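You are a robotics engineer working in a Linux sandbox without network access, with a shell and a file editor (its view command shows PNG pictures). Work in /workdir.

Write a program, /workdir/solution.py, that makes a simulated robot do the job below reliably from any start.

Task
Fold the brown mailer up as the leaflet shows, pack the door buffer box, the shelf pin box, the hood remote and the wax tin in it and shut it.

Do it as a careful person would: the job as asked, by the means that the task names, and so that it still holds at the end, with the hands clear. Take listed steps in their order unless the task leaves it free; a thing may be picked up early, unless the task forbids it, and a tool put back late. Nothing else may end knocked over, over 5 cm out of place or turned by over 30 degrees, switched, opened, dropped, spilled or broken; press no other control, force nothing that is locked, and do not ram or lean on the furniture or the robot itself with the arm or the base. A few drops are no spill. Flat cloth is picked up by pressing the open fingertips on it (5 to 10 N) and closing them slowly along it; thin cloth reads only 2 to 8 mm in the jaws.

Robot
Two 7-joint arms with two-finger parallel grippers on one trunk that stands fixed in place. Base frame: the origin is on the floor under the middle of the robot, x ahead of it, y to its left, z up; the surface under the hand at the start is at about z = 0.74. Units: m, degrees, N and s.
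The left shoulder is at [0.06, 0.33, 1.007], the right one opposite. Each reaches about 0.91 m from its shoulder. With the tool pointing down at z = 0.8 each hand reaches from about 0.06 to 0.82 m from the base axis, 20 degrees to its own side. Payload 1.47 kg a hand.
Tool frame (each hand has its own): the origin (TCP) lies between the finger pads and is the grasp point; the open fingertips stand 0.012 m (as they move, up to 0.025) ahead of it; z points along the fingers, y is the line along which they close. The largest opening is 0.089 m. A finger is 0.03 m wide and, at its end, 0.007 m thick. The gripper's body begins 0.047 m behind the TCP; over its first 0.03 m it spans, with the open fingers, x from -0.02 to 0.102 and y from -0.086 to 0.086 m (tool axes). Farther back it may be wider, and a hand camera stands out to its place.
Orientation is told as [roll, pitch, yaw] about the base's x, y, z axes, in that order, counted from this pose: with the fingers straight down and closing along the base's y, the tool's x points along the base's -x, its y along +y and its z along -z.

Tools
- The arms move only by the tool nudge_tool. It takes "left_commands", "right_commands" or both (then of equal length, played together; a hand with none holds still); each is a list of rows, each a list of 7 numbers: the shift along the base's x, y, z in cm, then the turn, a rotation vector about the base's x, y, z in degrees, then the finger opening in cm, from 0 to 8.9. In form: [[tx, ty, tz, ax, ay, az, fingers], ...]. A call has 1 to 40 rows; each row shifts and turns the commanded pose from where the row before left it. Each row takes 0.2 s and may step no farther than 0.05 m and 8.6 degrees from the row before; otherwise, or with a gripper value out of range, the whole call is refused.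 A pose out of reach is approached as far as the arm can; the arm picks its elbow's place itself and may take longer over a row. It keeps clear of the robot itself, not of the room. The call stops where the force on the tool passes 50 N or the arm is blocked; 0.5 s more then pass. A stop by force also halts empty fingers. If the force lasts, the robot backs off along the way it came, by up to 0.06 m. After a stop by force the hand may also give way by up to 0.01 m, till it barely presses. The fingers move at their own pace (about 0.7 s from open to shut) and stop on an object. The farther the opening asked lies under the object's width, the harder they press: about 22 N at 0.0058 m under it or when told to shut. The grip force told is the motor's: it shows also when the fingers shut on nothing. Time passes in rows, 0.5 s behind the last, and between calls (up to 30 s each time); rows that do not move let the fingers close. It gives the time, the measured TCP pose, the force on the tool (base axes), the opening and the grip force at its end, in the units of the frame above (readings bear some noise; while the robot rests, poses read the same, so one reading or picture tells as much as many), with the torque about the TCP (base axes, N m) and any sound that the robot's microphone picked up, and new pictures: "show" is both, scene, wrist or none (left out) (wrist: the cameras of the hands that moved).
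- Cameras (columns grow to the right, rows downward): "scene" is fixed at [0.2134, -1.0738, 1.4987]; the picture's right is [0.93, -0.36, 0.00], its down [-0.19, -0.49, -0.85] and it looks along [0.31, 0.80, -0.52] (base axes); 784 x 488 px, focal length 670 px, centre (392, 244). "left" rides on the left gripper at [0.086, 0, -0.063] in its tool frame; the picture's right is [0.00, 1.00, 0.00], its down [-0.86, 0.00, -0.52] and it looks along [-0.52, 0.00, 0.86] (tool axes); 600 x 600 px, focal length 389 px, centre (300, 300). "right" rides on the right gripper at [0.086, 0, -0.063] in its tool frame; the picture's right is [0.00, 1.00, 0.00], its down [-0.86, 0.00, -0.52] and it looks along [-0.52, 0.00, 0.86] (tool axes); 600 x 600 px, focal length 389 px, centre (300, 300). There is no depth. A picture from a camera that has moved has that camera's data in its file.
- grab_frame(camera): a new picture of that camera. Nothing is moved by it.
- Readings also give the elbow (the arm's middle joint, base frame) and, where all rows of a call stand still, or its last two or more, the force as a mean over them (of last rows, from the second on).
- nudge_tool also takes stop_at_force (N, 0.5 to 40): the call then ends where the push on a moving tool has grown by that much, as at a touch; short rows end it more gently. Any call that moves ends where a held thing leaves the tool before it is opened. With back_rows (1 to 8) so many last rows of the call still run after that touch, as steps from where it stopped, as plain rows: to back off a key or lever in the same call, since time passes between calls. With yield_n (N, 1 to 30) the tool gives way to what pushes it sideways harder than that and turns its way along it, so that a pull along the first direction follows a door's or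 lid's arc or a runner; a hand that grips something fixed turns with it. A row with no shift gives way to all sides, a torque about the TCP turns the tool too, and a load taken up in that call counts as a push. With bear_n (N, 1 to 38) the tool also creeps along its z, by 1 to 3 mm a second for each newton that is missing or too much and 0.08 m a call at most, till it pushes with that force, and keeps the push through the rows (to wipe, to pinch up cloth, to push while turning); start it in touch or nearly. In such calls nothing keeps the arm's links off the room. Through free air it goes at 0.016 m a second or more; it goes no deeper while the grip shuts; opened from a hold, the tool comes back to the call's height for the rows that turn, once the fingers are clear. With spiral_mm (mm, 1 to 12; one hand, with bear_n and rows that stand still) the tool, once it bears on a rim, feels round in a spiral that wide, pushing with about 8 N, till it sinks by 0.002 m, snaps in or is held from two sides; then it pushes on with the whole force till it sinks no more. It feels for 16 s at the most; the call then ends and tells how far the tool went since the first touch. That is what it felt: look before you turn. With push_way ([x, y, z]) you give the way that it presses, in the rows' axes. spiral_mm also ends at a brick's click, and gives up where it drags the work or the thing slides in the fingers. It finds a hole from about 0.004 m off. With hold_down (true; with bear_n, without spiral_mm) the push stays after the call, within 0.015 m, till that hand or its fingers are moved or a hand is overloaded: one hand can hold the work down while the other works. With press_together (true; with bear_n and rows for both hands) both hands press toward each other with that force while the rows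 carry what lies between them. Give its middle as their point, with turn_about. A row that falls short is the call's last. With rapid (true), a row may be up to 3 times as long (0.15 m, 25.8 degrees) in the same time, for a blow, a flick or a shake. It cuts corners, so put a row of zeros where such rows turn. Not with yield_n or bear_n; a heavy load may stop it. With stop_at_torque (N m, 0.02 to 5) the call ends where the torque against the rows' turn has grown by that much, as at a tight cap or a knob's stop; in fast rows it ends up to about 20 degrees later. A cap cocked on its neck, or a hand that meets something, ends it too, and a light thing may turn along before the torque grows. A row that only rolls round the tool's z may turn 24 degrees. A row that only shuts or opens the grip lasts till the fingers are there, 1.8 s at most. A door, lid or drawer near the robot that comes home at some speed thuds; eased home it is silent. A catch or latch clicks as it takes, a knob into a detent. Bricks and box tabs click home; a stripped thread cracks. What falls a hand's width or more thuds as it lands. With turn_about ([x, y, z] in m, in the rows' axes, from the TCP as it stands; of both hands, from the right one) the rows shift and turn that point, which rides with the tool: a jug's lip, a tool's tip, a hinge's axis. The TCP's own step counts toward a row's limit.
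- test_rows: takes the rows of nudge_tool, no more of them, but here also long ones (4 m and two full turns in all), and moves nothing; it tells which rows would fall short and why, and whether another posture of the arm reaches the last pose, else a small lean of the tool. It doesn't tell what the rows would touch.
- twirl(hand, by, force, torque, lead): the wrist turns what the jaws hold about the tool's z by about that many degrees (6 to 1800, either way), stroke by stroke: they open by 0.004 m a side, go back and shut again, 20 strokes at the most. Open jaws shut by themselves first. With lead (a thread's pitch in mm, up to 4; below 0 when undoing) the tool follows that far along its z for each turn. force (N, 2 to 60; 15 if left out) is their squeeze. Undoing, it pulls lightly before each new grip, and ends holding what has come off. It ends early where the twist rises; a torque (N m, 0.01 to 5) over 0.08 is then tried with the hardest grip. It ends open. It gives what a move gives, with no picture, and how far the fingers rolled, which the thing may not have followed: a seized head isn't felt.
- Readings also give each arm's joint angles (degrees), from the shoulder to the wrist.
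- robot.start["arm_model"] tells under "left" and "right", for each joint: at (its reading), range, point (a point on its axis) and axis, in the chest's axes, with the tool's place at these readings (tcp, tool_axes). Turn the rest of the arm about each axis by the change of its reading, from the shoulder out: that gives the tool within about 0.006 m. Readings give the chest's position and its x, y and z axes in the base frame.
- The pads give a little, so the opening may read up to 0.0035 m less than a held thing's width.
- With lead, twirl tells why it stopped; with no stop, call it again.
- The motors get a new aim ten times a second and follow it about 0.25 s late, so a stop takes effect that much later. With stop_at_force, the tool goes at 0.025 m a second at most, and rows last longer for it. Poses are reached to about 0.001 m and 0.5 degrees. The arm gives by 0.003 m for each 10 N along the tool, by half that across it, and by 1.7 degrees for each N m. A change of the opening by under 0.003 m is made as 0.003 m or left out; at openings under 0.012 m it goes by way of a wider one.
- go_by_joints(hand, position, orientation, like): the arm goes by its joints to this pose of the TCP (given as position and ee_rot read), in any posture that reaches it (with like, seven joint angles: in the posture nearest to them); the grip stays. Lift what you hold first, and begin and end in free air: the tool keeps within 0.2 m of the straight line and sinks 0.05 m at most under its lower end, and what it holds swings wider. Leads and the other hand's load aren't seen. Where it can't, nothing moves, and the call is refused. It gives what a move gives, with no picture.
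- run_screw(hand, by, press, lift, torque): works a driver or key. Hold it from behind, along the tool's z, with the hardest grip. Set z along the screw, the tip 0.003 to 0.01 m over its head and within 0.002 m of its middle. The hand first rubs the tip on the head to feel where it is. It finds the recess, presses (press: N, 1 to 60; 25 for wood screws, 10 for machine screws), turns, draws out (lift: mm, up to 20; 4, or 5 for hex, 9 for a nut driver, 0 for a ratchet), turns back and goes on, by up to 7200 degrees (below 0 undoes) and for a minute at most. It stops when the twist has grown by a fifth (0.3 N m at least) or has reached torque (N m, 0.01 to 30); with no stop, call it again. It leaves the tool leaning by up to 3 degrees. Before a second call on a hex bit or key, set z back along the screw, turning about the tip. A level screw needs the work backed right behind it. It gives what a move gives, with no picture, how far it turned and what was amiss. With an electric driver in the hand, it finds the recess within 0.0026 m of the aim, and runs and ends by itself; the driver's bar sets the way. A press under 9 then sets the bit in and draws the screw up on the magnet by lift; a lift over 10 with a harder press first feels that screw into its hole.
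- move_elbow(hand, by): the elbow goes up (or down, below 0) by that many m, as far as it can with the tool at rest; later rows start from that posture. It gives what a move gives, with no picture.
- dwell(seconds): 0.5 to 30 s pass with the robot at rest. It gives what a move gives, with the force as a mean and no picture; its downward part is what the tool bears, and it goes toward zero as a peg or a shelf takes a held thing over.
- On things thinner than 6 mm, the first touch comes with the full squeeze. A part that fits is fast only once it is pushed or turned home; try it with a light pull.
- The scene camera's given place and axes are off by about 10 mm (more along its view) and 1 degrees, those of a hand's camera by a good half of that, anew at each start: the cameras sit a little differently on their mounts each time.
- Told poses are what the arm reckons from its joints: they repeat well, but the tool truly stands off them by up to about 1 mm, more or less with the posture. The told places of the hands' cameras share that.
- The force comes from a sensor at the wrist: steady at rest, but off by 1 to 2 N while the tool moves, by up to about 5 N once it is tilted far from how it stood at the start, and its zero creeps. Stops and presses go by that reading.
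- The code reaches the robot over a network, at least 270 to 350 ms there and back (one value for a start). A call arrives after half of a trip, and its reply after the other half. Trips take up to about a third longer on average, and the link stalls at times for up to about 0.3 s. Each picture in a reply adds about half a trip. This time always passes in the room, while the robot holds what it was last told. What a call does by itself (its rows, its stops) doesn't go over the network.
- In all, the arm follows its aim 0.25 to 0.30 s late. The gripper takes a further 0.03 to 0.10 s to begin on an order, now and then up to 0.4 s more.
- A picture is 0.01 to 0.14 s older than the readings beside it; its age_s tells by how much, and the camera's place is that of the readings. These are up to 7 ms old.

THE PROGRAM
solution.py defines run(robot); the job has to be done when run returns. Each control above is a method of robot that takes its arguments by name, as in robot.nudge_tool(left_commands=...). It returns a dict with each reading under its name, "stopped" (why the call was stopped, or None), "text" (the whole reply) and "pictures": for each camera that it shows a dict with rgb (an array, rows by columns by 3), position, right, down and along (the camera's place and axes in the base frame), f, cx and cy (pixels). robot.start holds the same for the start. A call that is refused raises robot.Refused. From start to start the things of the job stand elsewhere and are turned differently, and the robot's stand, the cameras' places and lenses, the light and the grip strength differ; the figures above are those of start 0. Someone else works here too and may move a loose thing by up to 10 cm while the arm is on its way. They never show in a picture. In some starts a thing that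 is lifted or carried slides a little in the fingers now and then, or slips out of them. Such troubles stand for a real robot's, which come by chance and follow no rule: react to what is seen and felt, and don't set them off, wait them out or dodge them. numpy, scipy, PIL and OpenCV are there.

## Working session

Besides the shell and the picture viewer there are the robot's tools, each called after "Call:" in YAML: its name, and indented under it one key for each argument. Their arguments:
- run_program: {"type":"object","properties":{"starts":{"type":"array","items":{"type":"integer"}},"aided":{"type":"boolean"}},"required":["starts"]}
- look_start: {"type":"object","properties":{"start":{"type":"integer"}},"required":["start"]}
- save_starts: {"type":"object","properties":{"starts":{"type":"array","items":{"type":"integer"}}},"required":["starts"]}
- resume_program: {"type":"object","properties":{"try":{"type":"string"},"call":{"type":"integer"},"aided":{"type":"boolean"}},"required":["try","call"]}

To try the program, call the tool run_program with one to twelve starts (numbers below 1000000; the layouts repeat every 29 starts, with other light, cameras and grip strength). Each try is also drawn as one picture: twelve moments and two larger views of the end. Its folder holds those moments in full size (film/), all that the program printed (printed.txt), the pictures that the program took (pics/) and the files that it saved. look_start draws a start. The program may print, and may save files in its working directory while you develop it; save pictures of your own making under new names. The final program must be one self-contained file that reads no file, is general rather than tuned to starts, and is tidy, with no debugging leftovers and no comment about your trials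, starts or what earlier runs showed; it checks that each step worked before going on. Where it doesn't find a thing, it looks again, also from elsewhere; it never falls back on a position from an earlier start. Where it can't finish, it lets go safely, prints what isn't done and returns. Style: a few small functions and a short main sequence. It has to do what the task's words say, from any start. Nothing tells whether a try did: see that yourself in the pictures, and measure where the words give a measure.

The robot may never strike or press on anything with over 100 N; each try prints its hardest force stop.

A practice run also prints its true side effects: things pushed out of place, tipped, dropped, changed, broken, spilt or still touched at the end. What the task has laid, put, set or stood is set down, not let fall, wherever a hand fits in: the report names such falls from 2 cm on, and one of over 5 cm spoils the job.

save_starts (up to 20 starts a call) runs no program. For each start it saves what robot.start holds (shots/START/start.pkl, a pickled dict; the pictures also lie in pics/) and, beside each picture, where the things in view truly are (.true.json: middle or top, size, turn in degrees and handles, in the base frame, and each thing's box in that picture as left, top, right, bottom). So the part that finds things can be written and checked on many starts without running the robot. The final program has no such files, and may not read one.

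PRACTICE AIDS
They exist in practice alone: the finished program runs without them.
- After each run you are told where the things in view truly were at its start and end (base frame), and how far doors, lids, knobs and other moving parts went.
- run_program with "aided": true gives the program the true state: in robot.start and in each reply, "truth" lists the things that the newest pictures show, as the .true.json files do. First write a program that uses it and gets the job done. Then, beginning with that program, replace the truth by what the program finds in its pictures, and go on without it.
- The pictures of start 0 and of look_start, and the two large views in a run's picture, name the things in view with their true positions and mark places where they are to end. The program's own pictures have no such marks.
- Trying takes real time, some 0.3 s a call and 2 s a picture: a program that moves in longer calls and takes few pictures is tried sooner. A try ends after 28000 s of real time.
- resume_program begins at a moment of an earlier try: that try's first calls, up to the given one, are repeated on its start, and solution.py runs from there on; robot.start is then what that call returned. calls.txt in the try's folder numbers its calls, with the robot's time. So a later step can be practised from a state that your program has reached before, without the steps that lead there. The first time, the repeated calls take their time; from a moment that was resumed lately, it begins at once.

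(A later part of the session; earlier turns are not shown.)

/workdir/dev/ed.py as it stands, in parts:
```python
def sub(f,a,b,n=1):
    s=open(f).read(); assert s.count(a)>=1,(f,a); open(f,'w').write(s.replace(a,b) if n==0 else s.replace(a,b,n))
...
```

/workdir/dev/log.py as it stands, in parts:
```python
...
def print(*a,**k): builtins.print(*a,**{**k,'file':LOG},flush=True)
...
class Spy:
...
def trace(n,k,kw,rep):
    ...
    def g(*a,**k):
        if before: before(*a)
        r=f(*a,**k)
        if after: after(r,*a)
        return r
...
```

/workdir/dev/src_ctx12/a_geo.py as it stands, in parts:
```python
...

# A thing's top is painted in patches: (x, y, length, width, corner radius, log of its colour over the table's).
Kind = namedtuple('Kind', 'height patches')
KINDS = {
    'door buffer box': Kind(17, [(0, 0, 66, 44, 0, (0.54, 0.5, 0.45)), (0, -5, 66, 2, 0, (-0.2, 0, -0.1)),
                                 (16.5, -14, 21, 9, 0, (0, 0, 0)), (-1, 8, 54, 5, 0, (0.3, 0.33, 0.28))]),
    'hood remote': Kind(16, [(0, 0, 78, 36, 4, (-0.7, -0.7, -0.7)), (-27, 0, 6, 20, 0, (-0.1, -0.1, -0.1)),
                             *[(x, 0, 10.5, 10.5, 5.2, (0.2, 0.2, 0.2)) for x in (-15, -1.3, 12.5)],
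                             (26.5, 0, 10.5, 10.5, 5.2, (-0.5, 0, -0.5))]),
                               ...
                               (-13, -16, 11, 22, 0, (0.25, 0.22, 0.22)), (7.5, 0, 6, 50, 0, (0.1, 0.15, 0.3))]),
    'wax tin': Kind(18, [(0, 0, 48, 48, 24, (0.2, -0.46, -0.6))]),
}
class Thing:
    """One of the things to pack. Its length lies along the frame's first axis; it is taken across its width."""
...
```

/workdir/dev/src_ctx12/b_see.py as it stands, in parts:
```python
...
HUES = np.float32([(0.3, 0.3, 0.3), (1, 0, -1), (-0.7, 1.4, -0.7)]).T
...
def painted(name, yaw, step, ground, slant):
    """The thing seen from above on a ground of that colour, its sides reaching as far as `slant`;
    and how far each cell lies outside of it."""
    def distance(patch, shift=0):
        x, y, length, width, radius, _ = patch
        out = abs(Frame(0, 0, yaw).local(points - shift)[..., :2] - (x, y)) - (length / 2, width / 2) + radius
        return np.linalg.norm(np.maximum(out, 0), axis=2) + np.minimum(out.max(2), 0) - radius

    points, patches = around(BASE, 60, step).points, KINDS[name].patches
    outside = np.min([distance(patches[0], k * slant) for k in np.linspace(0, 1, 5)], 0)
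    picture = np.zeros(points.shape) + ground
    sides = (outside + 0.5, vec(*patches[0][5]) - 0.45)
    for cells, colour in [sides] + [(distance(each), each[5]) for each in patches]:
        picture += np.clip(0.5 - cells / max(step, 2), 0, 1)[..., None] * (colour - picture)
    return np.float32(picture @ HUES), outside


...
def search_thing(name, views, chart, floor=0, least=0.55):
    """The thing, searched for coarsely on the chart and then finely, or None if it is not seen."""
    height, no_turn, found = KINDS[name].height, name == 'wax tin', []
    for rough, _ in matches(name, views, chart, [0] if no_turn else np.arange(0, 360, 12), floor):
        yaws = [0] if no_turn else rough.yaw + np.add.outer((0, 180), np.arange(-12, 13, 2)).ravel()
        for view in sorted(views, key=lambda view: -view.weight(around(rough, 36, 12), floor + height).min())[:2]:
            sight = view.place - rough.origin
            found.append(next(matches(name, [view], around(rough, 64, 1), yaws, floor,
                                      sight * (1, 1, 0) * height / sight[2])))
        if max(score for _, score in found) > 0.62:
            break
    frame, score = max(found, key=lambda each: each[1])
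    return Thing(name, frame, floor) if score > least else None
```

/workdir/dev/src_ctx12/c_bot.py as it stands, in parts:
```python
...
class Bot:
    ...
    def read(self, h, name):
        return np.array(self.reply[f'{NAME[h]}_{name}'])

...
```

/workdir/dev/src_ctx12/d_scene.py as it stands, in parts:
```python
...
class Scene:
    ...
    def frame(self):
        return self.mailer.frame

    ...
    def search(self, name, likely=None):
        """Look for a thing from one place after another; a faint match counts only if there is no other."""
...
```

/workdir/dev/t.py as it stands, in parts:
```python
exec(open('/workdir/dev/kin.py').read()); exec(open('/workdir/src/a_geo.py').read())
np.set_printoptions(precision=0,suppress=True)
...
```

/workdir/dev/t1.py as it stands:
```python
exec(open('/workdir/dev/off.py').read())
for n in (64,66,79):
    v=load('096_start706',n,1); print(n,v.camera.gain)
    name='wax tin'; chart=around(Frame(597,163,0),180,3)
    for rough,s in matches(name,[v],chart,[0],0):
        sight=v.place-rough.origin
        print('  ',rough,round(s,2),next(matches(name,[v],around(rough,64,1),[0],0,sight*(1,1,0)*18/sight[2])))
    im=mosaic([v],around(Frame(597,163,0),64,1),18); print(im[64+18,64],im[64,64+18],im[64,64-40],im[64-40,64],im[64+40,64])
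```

View /workdir/dev/v.png

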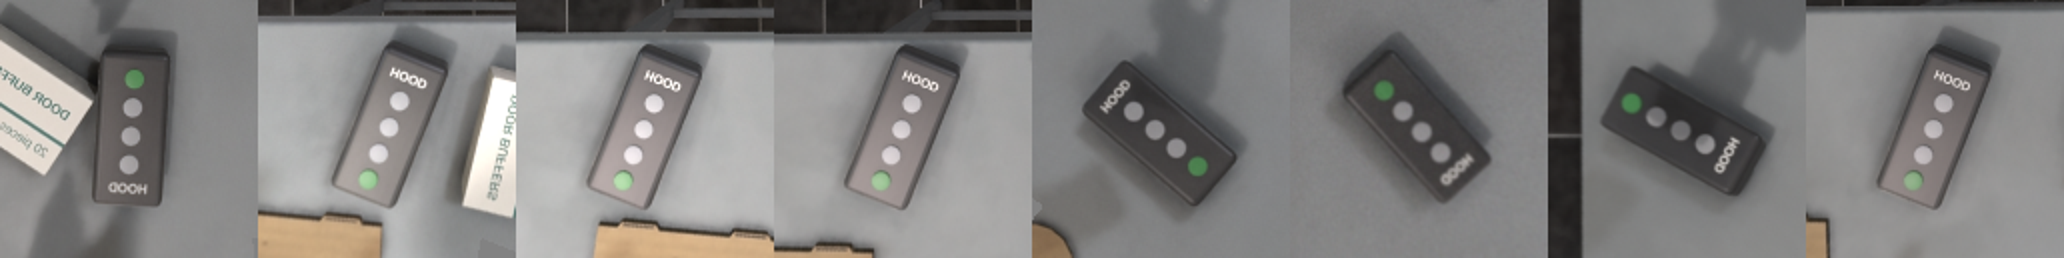

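```bash
cd /workdir; python3 - <<'E'
exec(open('dev/ed.py').read())
sub('src/a_geo.py',"""# A thing's top is painted in patches: (x, y, length, width, corner radius, log of its colour over the table's).
Kind = namedtuple('Kind', 'height patches')""","""# A thing's top is painted in patches: (x, y, length, width, corner radius, log of its colour over the table's).
# They tell its look as far in from its rim as `known`.
Kind = namedtuple('Kind', 'height patches known', defaults=[np.inf])""")
sub('src/a_geo.py',"[(0, 0, 48, 48, 24, (0.2, -0.46, -0.6))]),","[(0, 0, 48, 48, 24, (0.2, -0.46, -0.6))], 5),")
sub('src/b_see.py',"""    and how far each cell lies outside of it.\"\"\"""","""    and how far each cell lies outside of it, which is endlessly far where its look is not known.\"\"\"""")
sub('src/b_see.py',"return np.float32(picture @ HUES), outside","return np.float32(picture @ HUES), np.where(outside > -KINDS[name].known, outside, np.inf)")
sub('src/b_see.py',"""    \"\"\"The thing, searched for coarsely on the chart and then finely, or None if it is not seen.\"\"\"""","""    \"\"\"The thing, searched for coarsely on the chart and then finely, or None if it is not seen.
    In the chart's middle, where it is expected, a fainter match will do.\"\"\"""")
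sub('src/b_see.py',"""    return Thing(name, frame, floor) if score > least else None""","""    if np.linalg.norm(frame.origin - chart.points.mean((0, 1))) < 12:
        least = min(least, 0.45)
    return Thing(name, frame, floor) if score > least else None""")
E
python3 dev/t1.py
cat > dev/roll2.py <<'E'
import sys,re,glob
from collections import defaultdict
S=defaultdict(list)
for run in sys.argv[1:]:
  for d in sorted(glob.glob(f'/workdir/runs/{run}_start*')):
    T=[l for l in open(d+'/trace.txt')]; L=open(d+'/log.txt').read()
    res=re.findall(r'roll_in (True|False)',L); k=0
    for i,l in enumerate(T):
        if ' roll_in<' in l and 'roll_in' not in T[i-1]:
            s='R' if '|R' in l else 'L'; g=lambda x,n:int((re.search(rf' {n}=(-?\d+)',x) or [0,'-9'])[1])
            ok=res[k]=='True' if k<len(res) else None; k+=1
            if s=='R': S['iron' in T[i-1],g(T[i],'f')].append(f"{'+' if ok else '-'}{g(T[i],'b')}/{g(T[i+1],'f')}")
for k in sorted(S): print(k,len(S[k]),' '.join(sorted(S[k])))
E
python3 dev/roll2.py 081 084 090 094 096
```

```text
64 [0.96 0.99 1.06]
   F(597.0,163.0,0.0) 0.86 (F(596.0,162.0,0.0), np.float32(0.72289276))
   F(534.0,-17.0,0.0) 0.34 (F(530.0,-30.0,0.0), np.float32(0.3543413))
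   F(654.0,52.0,0.0) 0.32 (F(655.0,39.0,0.0), np.float32(0.33579847))
   F(600.0,58.0,0.0) 0.31 (F(599.0,46.0,0.0), np.float32(0.3637024))
[ 0.23 -0.51 -0.71] [ 0.19 -0.53 -0.78] [-0. -0.  0.] [-0.29 -0.28 -0.27] [-0.02 -0.02 -0.03]
66 [0.96 0.99 1.06]
   F(594.0,166.0,0.0) 0.82 (F(595.0,164.0,0.0), np.float32(0.65309656))
   F(600.0,64.0,0.0) 0.29 (F(599.0,46.0,0.0), np.float32(0.36019486))
   F(540.0,-2.0,0.0) 0.24 (F(532.0,-27.0,0.0), np.float32(0.41063708))
   F(711.0,208.0,0.0) 0.2 (F(721.0,204.0,0.0), np.float32(0.2210578))
[ 0.16 -0.6  -0.84] [ 0.16 -0.59 -0.79] [-0.06 -0.05 -0.05] [-0.44 -0.42 -0.43] [-0.11 -0.13 -0.13]
79 [0.96 0.99 1.06]
   F(594.0,166.0,0.0) 0.83 (F(595.0,165.0,0.0), np.float32(0.6492063))
   F(600.0,64.0,0.0) 0.27 (F(599.0,47.0,0.0), np.float32(0.36862147))
   F(534.0,-14.0,0.0) 0.23 (F(532.0,-27.0,0.0), np.float32(0.38600945))
   F(711.0,208.0,0.0) 0.2 (F(721.0,204.0,0.0), np.float32(0.21671093))
[ 0.16 -0.61 -0.83] [ 0.15 -0.6  -0.8 ] [-0.05 -0.04 -0.03] [-0.45 -0.44 -0.44] [-0.11 -0.12 -0.12]
(False, 87) 2 +87/88 +87/88
(False, 88) 2 +85/90 +87/89
(False, 89) 1 +86/89
(False, 90) 1 +90/90
(False, 91) 25 +87/91 -85/91 -86/91 -86/91 -86/91 -86/91 -86/91 -87/91 -87/91 -87/91 -87/91 -87/91 -87/91 -87/91 -87/91 -88/91 -88/91 -88/91 -88/91 -88/91 -89/91 -89/91 -89/91 -89/91 -89/91
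(True, 86) 1 +87/87
(True, 87) 1 +87/90
(True, 88) 14 +85/91 +86/91 +87/90 +87/90 +87/90 +87/90 +87/91 +87/91 +88/90 +89/88 +89/88 +89/88 +89/88 -87/91
(True, 89) 20 +84/91 +85/91 +87/91 +87/91 +87/91 +87/91 +87/91 +87/91 +88/91 +88/91 +88/91 +88/91 +89/89 +89/91 +89/91 +89/91 -85/91 -85/91 -86/91 -87/91
(True, 90) 13 +86/91 +87/91 +87/91 +87/91 +88/91 +88/91 +88/91 +88/91 +88/91 +89/91 -87/91 -87/91 -87/91
(True, 91) 1 -89/91
```

```bash
cd /workdir; for d in runs/08[4]_start* runs/09[046]_start*; do echo -n "${d: -3} "; grep -E "^  walls|roll_in|iron f|fold_side 1" $d/log.txt | sed '/fold_side 1/,$d' | sed -E 's/  walls ([0-9]+\/[0-9]+) ([0-9]+\/[0-9]+) \[ *(-?[0-9.]+).*/\1,\2(\3)/; s/  roll_in (.).*/\1/' | tr '\n' ' '; echo; done
```

```text
611 86/86,81/81(0.9) 90/91,86/81(0.3) 89/90,86/81(1.1) 89/89,86/81(0.7) T 
612 89/89,84/56(0.9) 92/92,89/56(0.9) 89/89,88/56(0.8) T 
613 86/86,84/84(-0.4) 91/92,89/89(-0.6) 90/91,89/89(-0.7) 88/88,86/85(-0.8) F F F F 85/85,84/84(-0.1) 91/92,90/90(0.1) 90/90,89/89(-0.1) 86/87,86/86(-0.) T 
614 87/86,82/83(0.7) 89/86,89/90(0.9) 88/86,89/89(0.9) T 
616 85/86,84/84(0.9) 91/92,89/90(0.9) 90/90,89/89(0.8) 87/87,86/86(0.7) T 
617 87/87,82/56(0.6) 90/91,87/56(1.1) 89/90,87/56(1.) F F F F 87/91,62/88(0.2)   walls 87/91 -0/88 [ 3.7 -3.8] 87/91,0/88(3.9)   walls 87/91 -0/88 [ 3.8 -2.6] 87/91,0/89(3.8) 87/91,72/88(0.5) 87/91,0/89(0.4) 87/91,0/89(4.1)   walls 87/91 -0/89 [ 4.1 -1.2] 87/91,0/89(4.2) 87/91,72/89(-2.4) 87/91,64/89(-2.) 87/91,40/89(8.8)   walls 87/91 -0/89 [ 9.7 -4.2] 87/91,0/89(6.4) 
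619 83/83,82/55(-0.1) 90/90,88/55(0.3) 89/90,88/55(0.3) 88/88,87/55(0.2) T 
620 87/87,82/55(0.4) 91/92,89/55(1.6) 90/90,88/55(1.) 88/88,87/55(1.3) T 
622 
624 87/88,82/57(0.9) 91/92,89/57(1.2) 90/91,88/57(1.) 88/89,87/57(1.1) T 
626 88/88,81/81(0.9) 90/92,89/90(1.1) 89/90,88/88(1.1) 87/88,87/87(0.9) T 
627 86/86,83/57(0.9) 93/92,89/57(1.) 89/89,87/57(1.1) 88/88,86/57(1.) T 
642 84/84,84/85(0.1) 91/92,88/85(0.3) 90/92,88/85(0.3) 88/89,86/85(0.1) F F F F 86/86,81/82(1.1) 88/89,89/90(0.9) T 
644 89/89,82/56(1.8) 90/90,88/56(1.4) 89/89,87/56(1.3) T 
647 83/84,83/54(-0.7) 91/91,87/54(-0.5) 88/90,87/54(-0.3) T 
648 86/86,83/56(0.6) 88/86,89/89(0.7) T 
650 85/86,85/56(-0.1) 87/86,90/90(-0.4) 87/86,90/90(-0.3) 86/86,88/88(-0.3) T 
651 85/87,81/55(1.7) 87/87,89/90(1.7) 86/87,88/89(1.8) T 
652 84/86,80/81(0.3) 89/92,89/89(0.3) 87/89,86/87(0.4) T 
654 86/88,81/56(1.4) 90/92,89/56(1.5) 87/90,87/56(1.6) T 
655 89/89,82/55(-0.1) 91/92,90/55(-0.4) 89/89,89/55(-0.2) 88/88,88/55(-0.) T 
656 87/87,82/56(-0.5) 91/91,89/56(-0.2) 89/89,88/56(-0.5) 88/88,87/56(-0.4) T 
661 82/59,84/85(-0.2) 90/90,89/85(-0.8) 87/88,87/85(-0.6) T 
663 85/86,84/57(-0.) 91/92,89/57(-0.1) 88/89,86/57(-0.3) T 
667 86/86,83/56(-1.2) 91/92,89/56(-1.3) 90/91,88/56(-1.2) 89/89,87/56(-1.6) T 
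668 85/85,83/83(-0.8) 92/92,89/89(-0.7) 91/91,88/89(-0.6) 89/89,87/87(-1.1) 92/92,89/89(-0.7) 91/91,88/89(-1.) 89/90,86/87(-1.) 88/90,89/89(-1.8) T 
669 87/87,80/56(1.6) 91/91,86/56(1.9) 90/90,86/56(1.8) 89/89,85/56(1.6) F F F F 88/88,79/79(0.7) 90/90,87/88(0.7) 89/89,86/87(0.7) 87/87,85/86(0.6) T 
670 88/88,84/56(0.2) 91/92,89/56(0.5) 91/92,88/56(0.4) 89/90,88/56(0.3) T 
672 88/88,82/83(0.6) 92/92,89/89(0.8) 90/91,88/88(0.7) 89/89,86/87(0.6) T 
674 87/87,81/58(0.1) 92/92,88/58(0.4) 91/91,88/58(0.2) 89/90,86/58(0.) 92/92,89/58(-0.3) 90/91,89/58(0.2) 89/89,88/58(0.1) T 
675 85/86,84/57(-0.5) 91/92,89/57(-0.6) 90/91,88/57(-0.7) 89/90,88/57(-1.) T 
678 85/86,83/57(-0.6) 91/91,87/57(-0.7) 89/90,86/57(-0.8) 88/88,86/57(-1.) T 
679 86/87,80/80(-0.) 91/92,89/89(-0.1) 88/89,87/88(-0.4) T 
682 87/88,81/57(1.8) 91/92,88/57(1.8) 90/91,87/57(1.6) 88/89,86/57(1.8) T 
686 87/87,84/56(-0.6) 92/92,88/56(-0.8) 91/91,87/56(-0.5) 89/89,84/56(-1.6) F F F F 85/85,83/83(0.) 90/91,87/87(0.) 90/90,86/87(-0.1) 89/89,86/86(-0.1) T 
687 84/84,78/79(0.2) 90/91,87/79(0.9) 89/91,87/79(0.9) 87/88,85/79(0.7) T 
701 88/88,81/81(1.) 91/91,88/88(1.1) 89/90,87/88(1.1) 88/88,86/87(1.1) T 
705 86/88,83/83(1.4) 88/91,89/83(1.3)   iron failed 87/90,84/84(2.) 90/92,90/90(1.8) 89/91,89/90(1.7) F F F F 88/90,83/83(1.8) 89/92,89/89(1.9) 89/91,88/89(1.6) F F F F 89/91,81/81(2.4) 90/92,89/89(2.4) 88/91,88/89(2.5) F F T 
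706 
710 84/86,77/78(2.8) 92/92,86/87(2.9) 89/90,86/87(3.2) 88/89,84/85(2.7) T 
```

```bash
cd /workdir; ls src dev | head -100; wc -l src/*.py
```

```text
dev:
all_left.png
all_right.png
all_scene.png
clear.py
e.py
e1.py
e2.py
e3.py
ed.py
final_v1.py
geo.py
hand.py
hover.pkl
hover_img.pkl
items.py
items_data.py
kin.py
leaf.png
lg.sh
lib.py
lid.py
log.py
mk.sh
mk2.sh
mont.py
o2.py
off.py
ortho.py
pack.py
raise.py
roll.py
roll2.py
src_ctx12
steps.py
sum.py
summ.py
t.py
t1.py
t2.py
t3.py
t4.py
t5.py
tr.sh
tv.py
tv2.py
tv3.py
tv4.py
v.png
v2.png
x.py

src:
a_geo.py
b_see.py
c_bot.py
d_scene.py
e_things.py
f_fold.py
g_pack.py
  226 src/a_geo.py
  322 src/b_see.py
  161 src/c_bot.py
  134 src/d_scene.py
  252 src/e_things.py
  335 src/f_fold.py
  274 src/g_pack.py
 1704 total
```

```bash
cd /workdir; cat src/f_fold.py
```

```text
# ---------------------------------------------------------------- folding the walls

def against(frame, point, side, axes):
    """Shut fingertips beside a point in the card, just touching it from that side."""
    return frame.pose(point + side * (1.5 + 15 * abs(axes[:, 0] @ side) + 7 * abs(axes[:, 1] @ side)), axes)


def come_down(bot, h, pose, height=110):
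    """Go over the pose with the fingertips at this height, and down to it."""
    bot.move(h, pose.at_height(height + 25), pose)


def pin_down(bot, h, pose, force=24):
    come_down(bot, h, pose.shifted(15 * UP))
    bot.hold(h, pose, force)


def on_flap(frame, h):
    return frame.pose((0, h * 203, 6), attitude(h * 90, 12, h * 90), 76)


def front_pose(frame, angle, gap=0):
    """The flank of the shut fingers lifts the front wall by its edge, then their tips push on its face."""
    lean = ramp(angle, [20, 120], [5, 14])
    axes = leaning(-90, [-lean, -ramp(angle, [40, 120], [0, 12])])
    crease, along, below = vec(-59 - gap, -48, 1.5), vec(-cos(angle), 0, sin(angle)), vec(-sin(angle), 0, -cos(angle))
    if angle >= 90 - lean:
        return against(frame, crease + ramp(angle, [78, 130], [49, 46]) * along, below, axes)
    edge = crease + 62 * along + 1.5 * below + (ramp(angle, [0, 4, 20, 45], [0, 1, 1, 0]), 0, 0)
    return frame.pose(edge + axes[:, 2] * ramp(angle, [0, 45], [11, 14]) - 7 * vec(cos(lean), 0, sin(lean)), axes)


def fold_front(bot, scene):
    frame, start = scene.frame, max(scene.folds['front'] - 9, 0)
    park(bot, frame, {LEFT: 0, RIGHT: -90}, width=0)
    pin_down(bot, LEFT, frame.pose((28, -22, 3), attitude(0, 40, 80)), 34)
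    first = front_pose(frame, start, 10)
    bot.move(RIGHT, first.shifted(frame.axes @ (0, -80, 0)).at_height(110), first.at_height(90), first)
    bot.move(RIGHT, *[front_pose(frame, a) for a in span(start, 143, 3)], step=4)
    bot.move(RIGHT, *[front_pose(frame, a, 5) for a in span(135, 70, 10)])
    bot.shift(RIGHT, frame.axes @ (-20, -60, 60))
    bot.let_up([LEFT], 60)
    scene.check(any_angle('front', 68))


def pry(bot, frame, h, edge, crease, normal, axes, force, last):
    """Lift a flat panel by the friction of one pad on its cut edge. Tells whether it came along."""
    def pad(angle, bite, low):
        return frame.pose(crease + rot(axis, angle) @ (edge - crease - bite * normal) + low * UP, axes, 60, normal)

    def push(angle):
        return rot(axis, -angle) @ frame.axes.T @ (bot.force(h) - idle)

    axis = np.cross(edge - crease, UP)
    come_down(bot, h, pad(0, -7, 25), 100)
    idle = bot.force(h)
    low, bite = max(bot.touch(h, pad(0, -7, 0)) - 2, -4.5), 2
    bot.move(h, pad(0, -7, low))
    for _ in range(6):
        low -= push(0)[2] < 2.5
        bot.move(h, pad(0, bite, low), step=1.5)
        missing = force - push(0) @ (normal - 0.6 * UP)
        if missing < 1:
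            break
        bite += np.clip(0.8 * missing, 2, 5)
    for angle in range(7, last + 1, 7):
        bite += 0.7 * (angle < 30)
        bot.move(h, *[pad(a, bite, ramp(a, [0, 20], [low, 0.5]))
                      for a in span(angle - 7, angle, 200 / np.linalg.norm(axis))[1:]])
        felt = push(angle) @ normal
        if felt < 1.5:
            break
        bite += np.clip(0.7 * (force - felt), -2, 3)
    bot.move(h, pad(angle - 4, -10, 0), step=6)
    return felt >= 1.5


def back_pose(frame, angle, gap=None):
    """One open finger behind the right wing leads the lid and the back wall over."""
    axes = leaning(-90, [ramp(angle, [15, 35], [8, 0]), -ramp(angle, [60, 130], [20, 8])])
    gap = -ramp(angle, [8, 12, 30, 45], [0, 3, 3, 0]) if gap is None else gap
    u, z, _ = 167 * level(angle) - ramp(angle, [8, 25], [17, 22]) * level(max(angle, 90))
    return frame.pose((59 + u + gap, -120, 1.5 + z), axes, 76, (1, 0, 0))


def lift_back(bot, scene):
    """Pry the lid off the table by its wing, and push it up as far as the holding hand allows."""
    frame, start = scene.frame, scene.folds['back'] - 2
    park(bot, frame, {LEFT: 90, RIGHT: -108}, width=56)
    pin_down(bot, LEFT, frame.pose((-8, 50, 6), attitude(90, 12, 90), 56))
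    if start > 4 or pry(bot, frame, RIGHT, vec(221, -117, 0), vec(59, -117, 0), level(-18),
                        leaning(-108, 6 * level(-18) + 18 * level(-108)), 6, 49):
        start = start if start > 4 else 8
        bot.move(RIGHT, *[back_pose(frame, a, 10) for a in span(start + 27, start, 14)])
        bot.move(RIGHT, back_pose(frame, start, -2), step=6)
        bot.move(RIGHT, *[back_pose(frame, a) for a in span(start + 2, 82, 2)])
        bot.move(RIGHT, *[back_pose(frame, a) for a in span(75, 30, 8)], step=25)
    bot.shift(RIGHT, frame.axes @ (5, -30, 70))
    bot.let_up([LEFT], 60)
    lying = [{**each, 'floor': 0} for each in any_angle('back', 33)]
    tipped_onto_lid = [{'back': angle, 'floor': angle} for angle in (10, 16, 22)]
    scene.check(lying + tipped_onto_lid, [{'lid': 1}])


def fold_back(bot, scene):
    frame, start = scene.frame, scene.folds['back']
    park(bot, frame, {LEFT: 90, RIGHT: -90}, width=76)
    pin_down(bot, LEFT, on_flap(frame, LEFT))
    first = back_pose(frame, start - 3, 8)
    bot.move(RIGHT, first.shifted(frame.axes @ (0, -60, 70)), first.shifted(50 * UP), first)
    bot.move(RIGHT, *[back_pose(frame, a) for a in span(start, 149, 5)])
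    bot.move(RIGHT, *[back_pose(frame, a) for a in span(140, 60, 8)], step=25)
    bot.shift(RIGHT, frame.axes @ (0, -100, 0))
    bot.let_up([LEFT], 60)
    scene.check(any_angle('back', 69), [{'floor': 0}])


def back_ear_pose(frame, s, wall, angle, gap=0):
    """The hand lies low beside the ear, under the wing, and stands up as it comes in."""
    angles, tilt = [20, 45, 70, 90, 115, 140, 165], rot((0, 1, 0), 90 - wall)
    axes = attitude(s * ramp(angle, angles, [0, 30, 60, 85, 90, 90, 90]),
                    ramp(angle, angles, [45, 42, 36, 24, 16, 16, 22]),
                    s * ramp(angle, angles, [90, 112, 120, 125, 150, 180, 180]))
    behind = level(s * angle)
    point = tilt @ (40 * level(s * (angle + 90)) + ramp(angle, [-15, 20, 70], [32, 22, 14]) * UP)
    return against(frame, point + (59, s * 95, 1.5) + gap * behind, tilt @ behind, axes)


def front_ear_pose(frame, s, wall, angle, gap=0):
    """The upright hand turns with the ear, whose wall first stands up under the push and then leans back."""
    wall = ramp(angle, [0, 25, 70, 100], [wall, 88, 88, 62])
    point = rot((0, 1, 0), wall - 90) @ (ramp(angle, [40, 80, 125, 150], [38, 34, 34, 38]) * level(s * (90 - angle))
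                                         + ramp(angle, [80, 100], [56, 18]) * UP)
    u, v, _ = point + (-59, s * 95, 0) + (16.5 + gap) * level(s * (180 - angle))
    return frame.pose((u, v, 25), attitude(-s * angle))


def fold_ears(bot, scene, s):
    frame, folds = scene.frame, scene.folds
    park(bot, frame, {s: 0, -s: -s * 90}, width=0)
    pin_down(bot, -s, on_flap(frame, -s))
    if folds['back ear', s] < 65:
        pose, start = partial(back_ear_pose, frame, s, folds['back']), folds['back ear', s] - 15
        outside = pose(start, 8).shifted(frame.axes @ (10, s * 70, 60))
        bot.move(s, outside.at_height(110), outside, pose(start, 8))
        bot.move(s, *map(pose, [*span(start, 162, 5), *span(150, 70, 8)]))
        bot.shift(s, frame.axes @ (0, s * 40, 60))
    if folds['front ear', s] < 65:
        pose, start = partial(front_ear_pose, frame, s, folds['front']), folds['front ear', s]
        bot.move(s, bot.aim[s].at_height(110), pose(start, 14).at_height(110), pose(start, 14))
        bot.move(s, *map(pose, [*span(start, 162, 5), *span(150, 70, 8)]))
        bot.shift(s, frame.axes @ (0, s * 20, 90))
    bot.let_up([-s], 60)
    scene.check(any_angle('front', folds['front']), any_angle('back', folds['back']),
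                any_angle(('back ear', s), 82), any_angle(('front ear', s), 82))
    if np.linalg.norm(scene.frame.origin - frame.origin) > 10:  # it slid, and a half-folded ear hardly shows
        scene.folds.update({(ear, s): min(scene.folds[ear, s], 20) for ear in ('back ear', 'front ear')})


# ---------------------------------------------------------------- rolling the side walls in

def flap_point(outer, top, inner, along):
    """How far out from the side's crease, and how high, a point on the inner wall's back lies."""
    return (63.1 * level(outer) + 6.7 * level(top) + along * level(inner) + 1.5 * level(inner - 90))[:2] + (0, 1.5)


def shut_at(frame, s, out, z):
    """Shut fingertips with their inner face this far out from the side's crease."""
    return frame.pose((-8, s * (105.3 + out), z), attitude(180))


def astride(frame, s, out, z, width, lean=0):
    """Open fingers astride the side wall, the inner one this far out from its crease."""
    return frame.pose((-8, s * (98.3 + out), z), attitude(180, lean, s * 90), width, (0, -s, 0))


def raising_pose(frame, s, angle, shut, gap=0):
    """The outer finger's pad, or the shut fingers, wedge the flap up by its end and then push on its back."""
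    outer = ramp(angle, [22, 67, 94, 136], [0, 14, 45, 92])
    out, z = flap_point(outer, outer + ramp(angle, [22, 67], [0, 10]), angle, 60.4) - 16.4 * level(max(angle, 77))[:2]
    out += gap + 7 * shut - ramp(angle, [20, 28, 70, 100], [5, 8, 8, 0])
    return frame.pose((-5, s * (98.3 + out), z), attitude(180, 13, s * 90),
                      0 if shut else ramp(angle, [40, 80], [60, 26]), (0, s, 0))


def push_ears_in(bot, frame, s):
    """A rising side flap jams under the ears of upright walls if they stick out."""
    come_down(bot, s, shut_at(frame, s, 40, 28), 100)
    bot.move(s, shut_at(frame, s, -12, 28), shut_at(frame, s, 40, 28), step=12)


def raise_flap(bot, frame, s, angle):
    """Pry a side flap off the table, unless it is off, and push it over. Tells whether it came along."""
    out, up = level(s * 90), angle > 45
    if angle < 15 and not pry(bot, frame, s, 228.5 * out, 165.5 * out, out, attitude(180, 6, s * 90), 7.5, 63):
        return False
    start = min(angle, 85) if up else 20
    first = raising_pose(frame, s, start, up, 28 if up else 17)
    bot.move(s, first.at_height(bot.aim[s].at[2] - TABLE), first)
    bot.move(s, *[raising_pose(frame, s, a, up) for a in span(start, 136, 4)], step=8)
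    back_over = [astride(frame, s, out, 122, bot.aim[s].width) for out in (20, 105)]
    bot.move(s, *back_over, shut_at(frame, s, 90, 79), step=20)
    return True


def rolling_pose(frame, s, angle):
    out, z = flap_point(90, ramp(angle, [185, 215], [155, 180]), angle, ramp(angle, [185, 215, 245], [37, 44, 55]))
    return astride(frame, s, out, z, 2 - out, ramp(angle, [185, 215], [13, 0]))


def drawing_pose(frame, h, depth, wall, press):
    """Open fingertips on the bevels of two ears, this far from their walls, which stand at this angle."""
    u, z, _ = rot(UP, wall) @ (73.9 - 0.53 * depth, depth, 0)
    tips = (0, h * ramp(wall, [60, 90], [100, 92]), z + 1.5)
    return pressed(h, frame.pose(tips, attitude(h * 90), min(104 + 2 * u, OPEN)), press)


def draw_ears(bot, frame, h, *stations):
    """Bear on two ears and close the fingers. The grip is quicker than the arm, so it is told a row late."""
    top = drawing_pose(frame, h, *stations[0][:2], 0)
    way = [drawing_pose(frame, h, *each) for a, b in zip(stations, stations[1:])
           for each in np.linspace(a, b, int(np.abs(np.subtract(a, b)).sum() / 2))]
    bot.move(h, bot.aim[h].shifted(25 * UP), top.shifted(20 * UP))
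    bot.touch(h, top)
    bot.move(h, way[0], *[pose.opened(before.width) for before, pose in zip(way, way[1:])], way[-1])


def see_walls(bot, h, mailer):
    """The mailer as the hand that holds its ears sees it, and the angles of its front and back walls."""
    views = [bot.view(h)]
    for name in ('front', 'back'):
        mailer = choose_folds(views, mailer, any_angle(name, 87, 80))
    mailer, _ = fit_mailer(views, mailer, ['front', 'back'])
    return mailer, mailer.folds['front'], mailer.folds['back']


def stand_walls_up(bot, scene, h):
    """Draw the front and back walls in by their ears, shifting toward one that lags, and ease off one that
    leans in: a side wall only rolls in between upright ones. Tells whether they are seen to be held so."""
    draw_ears(bot, scene.frame, h, (44, 54, 2), (44, 84, 3))
    (mailer, _, _), shift = see_walls(bot, h, scene.mailer), -0.5
    for _ in range(4):
        draw_ears(bot, Frame(*mailer.frame.world((shift, 0, 0))[:2], mailer.frame.yaw), h,
                  (33, 66, 3), (38, 88, 4.5), (43, 92, 4.5))
        for _ in range(3):
            mailer, front, back = see_walls(bot, h, mailer)
            if min(front, back) < 84:
                break
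            over = vec(front - 89, back - 90)
            if over.max() < 0:
                return True
            ahead, behind = np.maximum(over + 1.5, 0) * 0.9
            eased = bot.aim[h].shifted(mailer.frame.axes @ ((behind - ahead) / 2, 0, (ahead + behind) / 2.4))
            bot.move(h, eased.opened(eased.width + max(ahead + behind, 3)), step=1.5)
        shift += np.clip((front - back) / 4, -2, 2)
    return False


def iron_top(bot, frame, s):
    """Push the flap upright, crease its top over the ears and open the fingers astride it.
    Tells whether the top came down flat."""
    bot.move(s, shut_at(frame, s, 90, 79))
    bot.move(s, *[shut_at(frame, s, *at) for at in ((-2, 79), (-8, 75), (-14, 70), (-16, 66))], step=5)
    bot.move(s, pressed(s, shut_at(frame, s, -19, 66), 11), step=3)
    flat = 60 < frame.local(bot.tip(s))[2] < 67.5
    bot.move(s, shut_at(frame, s, -15, 65), step=6)
    if flat:
        bot.move(s, astride(frame, s, -30, 70, 70), astride(frame, s, -30, 69, 70, 13), step=6, turn=4)
    return flat


def catch_flap(bot, frame, s):
    """Stand a flap that has been rolled before up again, between the open fingers."""
    above, *way = [frame.pose((-8, s * (98.3 + out), z), attitude(180, 20, s * 90), 80, (0, s, 0))
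                   for out, z in ((65, 110), (65, 40), (30, 50), (2, 54))]
    bot.move(s, above)
    return bot.move(s, *way, step=8)


def roll_in(bot, frame, s):
    """Lead the inner wall down, squeeze it to the outer one, draw its tabs into their slots and press them home.
    Tells whether they clicked."""
    clicks = bot.clicks
    bot.move(s, *[rolling_pose(frame, s, a) for a in span(185, 245, 6)], step=6, turn=4)
    bot.move(s, *[astride(frame, s, out, 14.5, width) for out, width in ((-18, 20), (-12, 14), (-3, 0))], step=3)
    thickness, squeezing = bot.grip(s, 0), bot.aim[s]
    if thickness < 11:
        bot.move(s, pressed(s, squeezing, 10), step=2)
        bot.move(s, pressed(s, squeezing, 3), step=3)
    bot.grip(s, thickness + 35)
    bot.shift(s, 112 * UP)
    if thickness < 11:
        bot.grip(s, 0)
        bot.move(s, shut_at(frame, s, -10, 80))
        bot.move(s, shut_at(frame, s, -10, 67), step=4)
        bot.move(s, pressed(s, shut_at(frame, s, -10, 66), 20), step=4)
        bot.move(s, pressed(s, bot.aim[s], np.clip((38 - bot.force(s)[2]) / 1.4, 0, 9)), step=4)
        bot.let_up([s], 60)
    return bot.clicks > clicks


def flap_angle(scene, s):
    return sum(scene.folds[name, s] for name in ('outer', 'top', 'inner'))


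def roll_till_it_clicks(bot, frame, s):
    return roll_in(bot, frame, s) or any(catch_flap(bot, frame, s) and roll_in(bot, frame, s) for _ in range(3))


def fold_side(bot, scene, s):
    """The other hand holds the floor and then the other ears; or, once it is there, the other side wall."""
    def shaped(outer, top, inner):
        return {**{name: folds[name] for name in ('front', 'back')},
                ('outer', s): outer, ('top', s): top, ('inner', s): inner}

    frame, folds, second = scene.frame, scene.folds, flap_angle(scene, -s) > 250
    rolled_before, sprung = folds['inner', s] > 45, shaped(48, 45, 61)
    home = {**shaped(90, 90, 90), 'front': 90, 'back': 90, ('front ear', s): 89, ('back ear', s): 89}
    choices = [sprung, home] if rolled_before else [
        shaped(*each) for each in ((45, 10, 22), (50, 35, 22), (15, 5, 30), (0, 0, 22), (0, 0, 0))]
    park(bot, frame, {s: 180, -s: -s * 90}, width=30)
    pin_down(bot, -s, frame.pose((-6, -s * 95, 66), attitude(-s * 90)) if second
             else frame.pose((0, -s * 35, 6), attitude(-s * 90, 24, -s * 90), 30))
    if folds['front'] > 75 and folds['outer', s] < 22:
        push_ears_in(bot, frame, s)
    if folds['outer', s] > 30 or raise_flap(bot, frame, s, flap_angle(scene, s)):
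        if not second:
            bot.let_up([-s], 90)
        if (second or stand_walls_up(bot, scene, -s)) and (catch_flap if rolled_before else iron_top)(bot, frame, s):
            choices = [home] if roll_till_it_clicks(bot, frame, s) else [sprung, home]
    bot.let_up([s], 60)
    bot.let_up([-s], 50)
    scene.check(choices)
```

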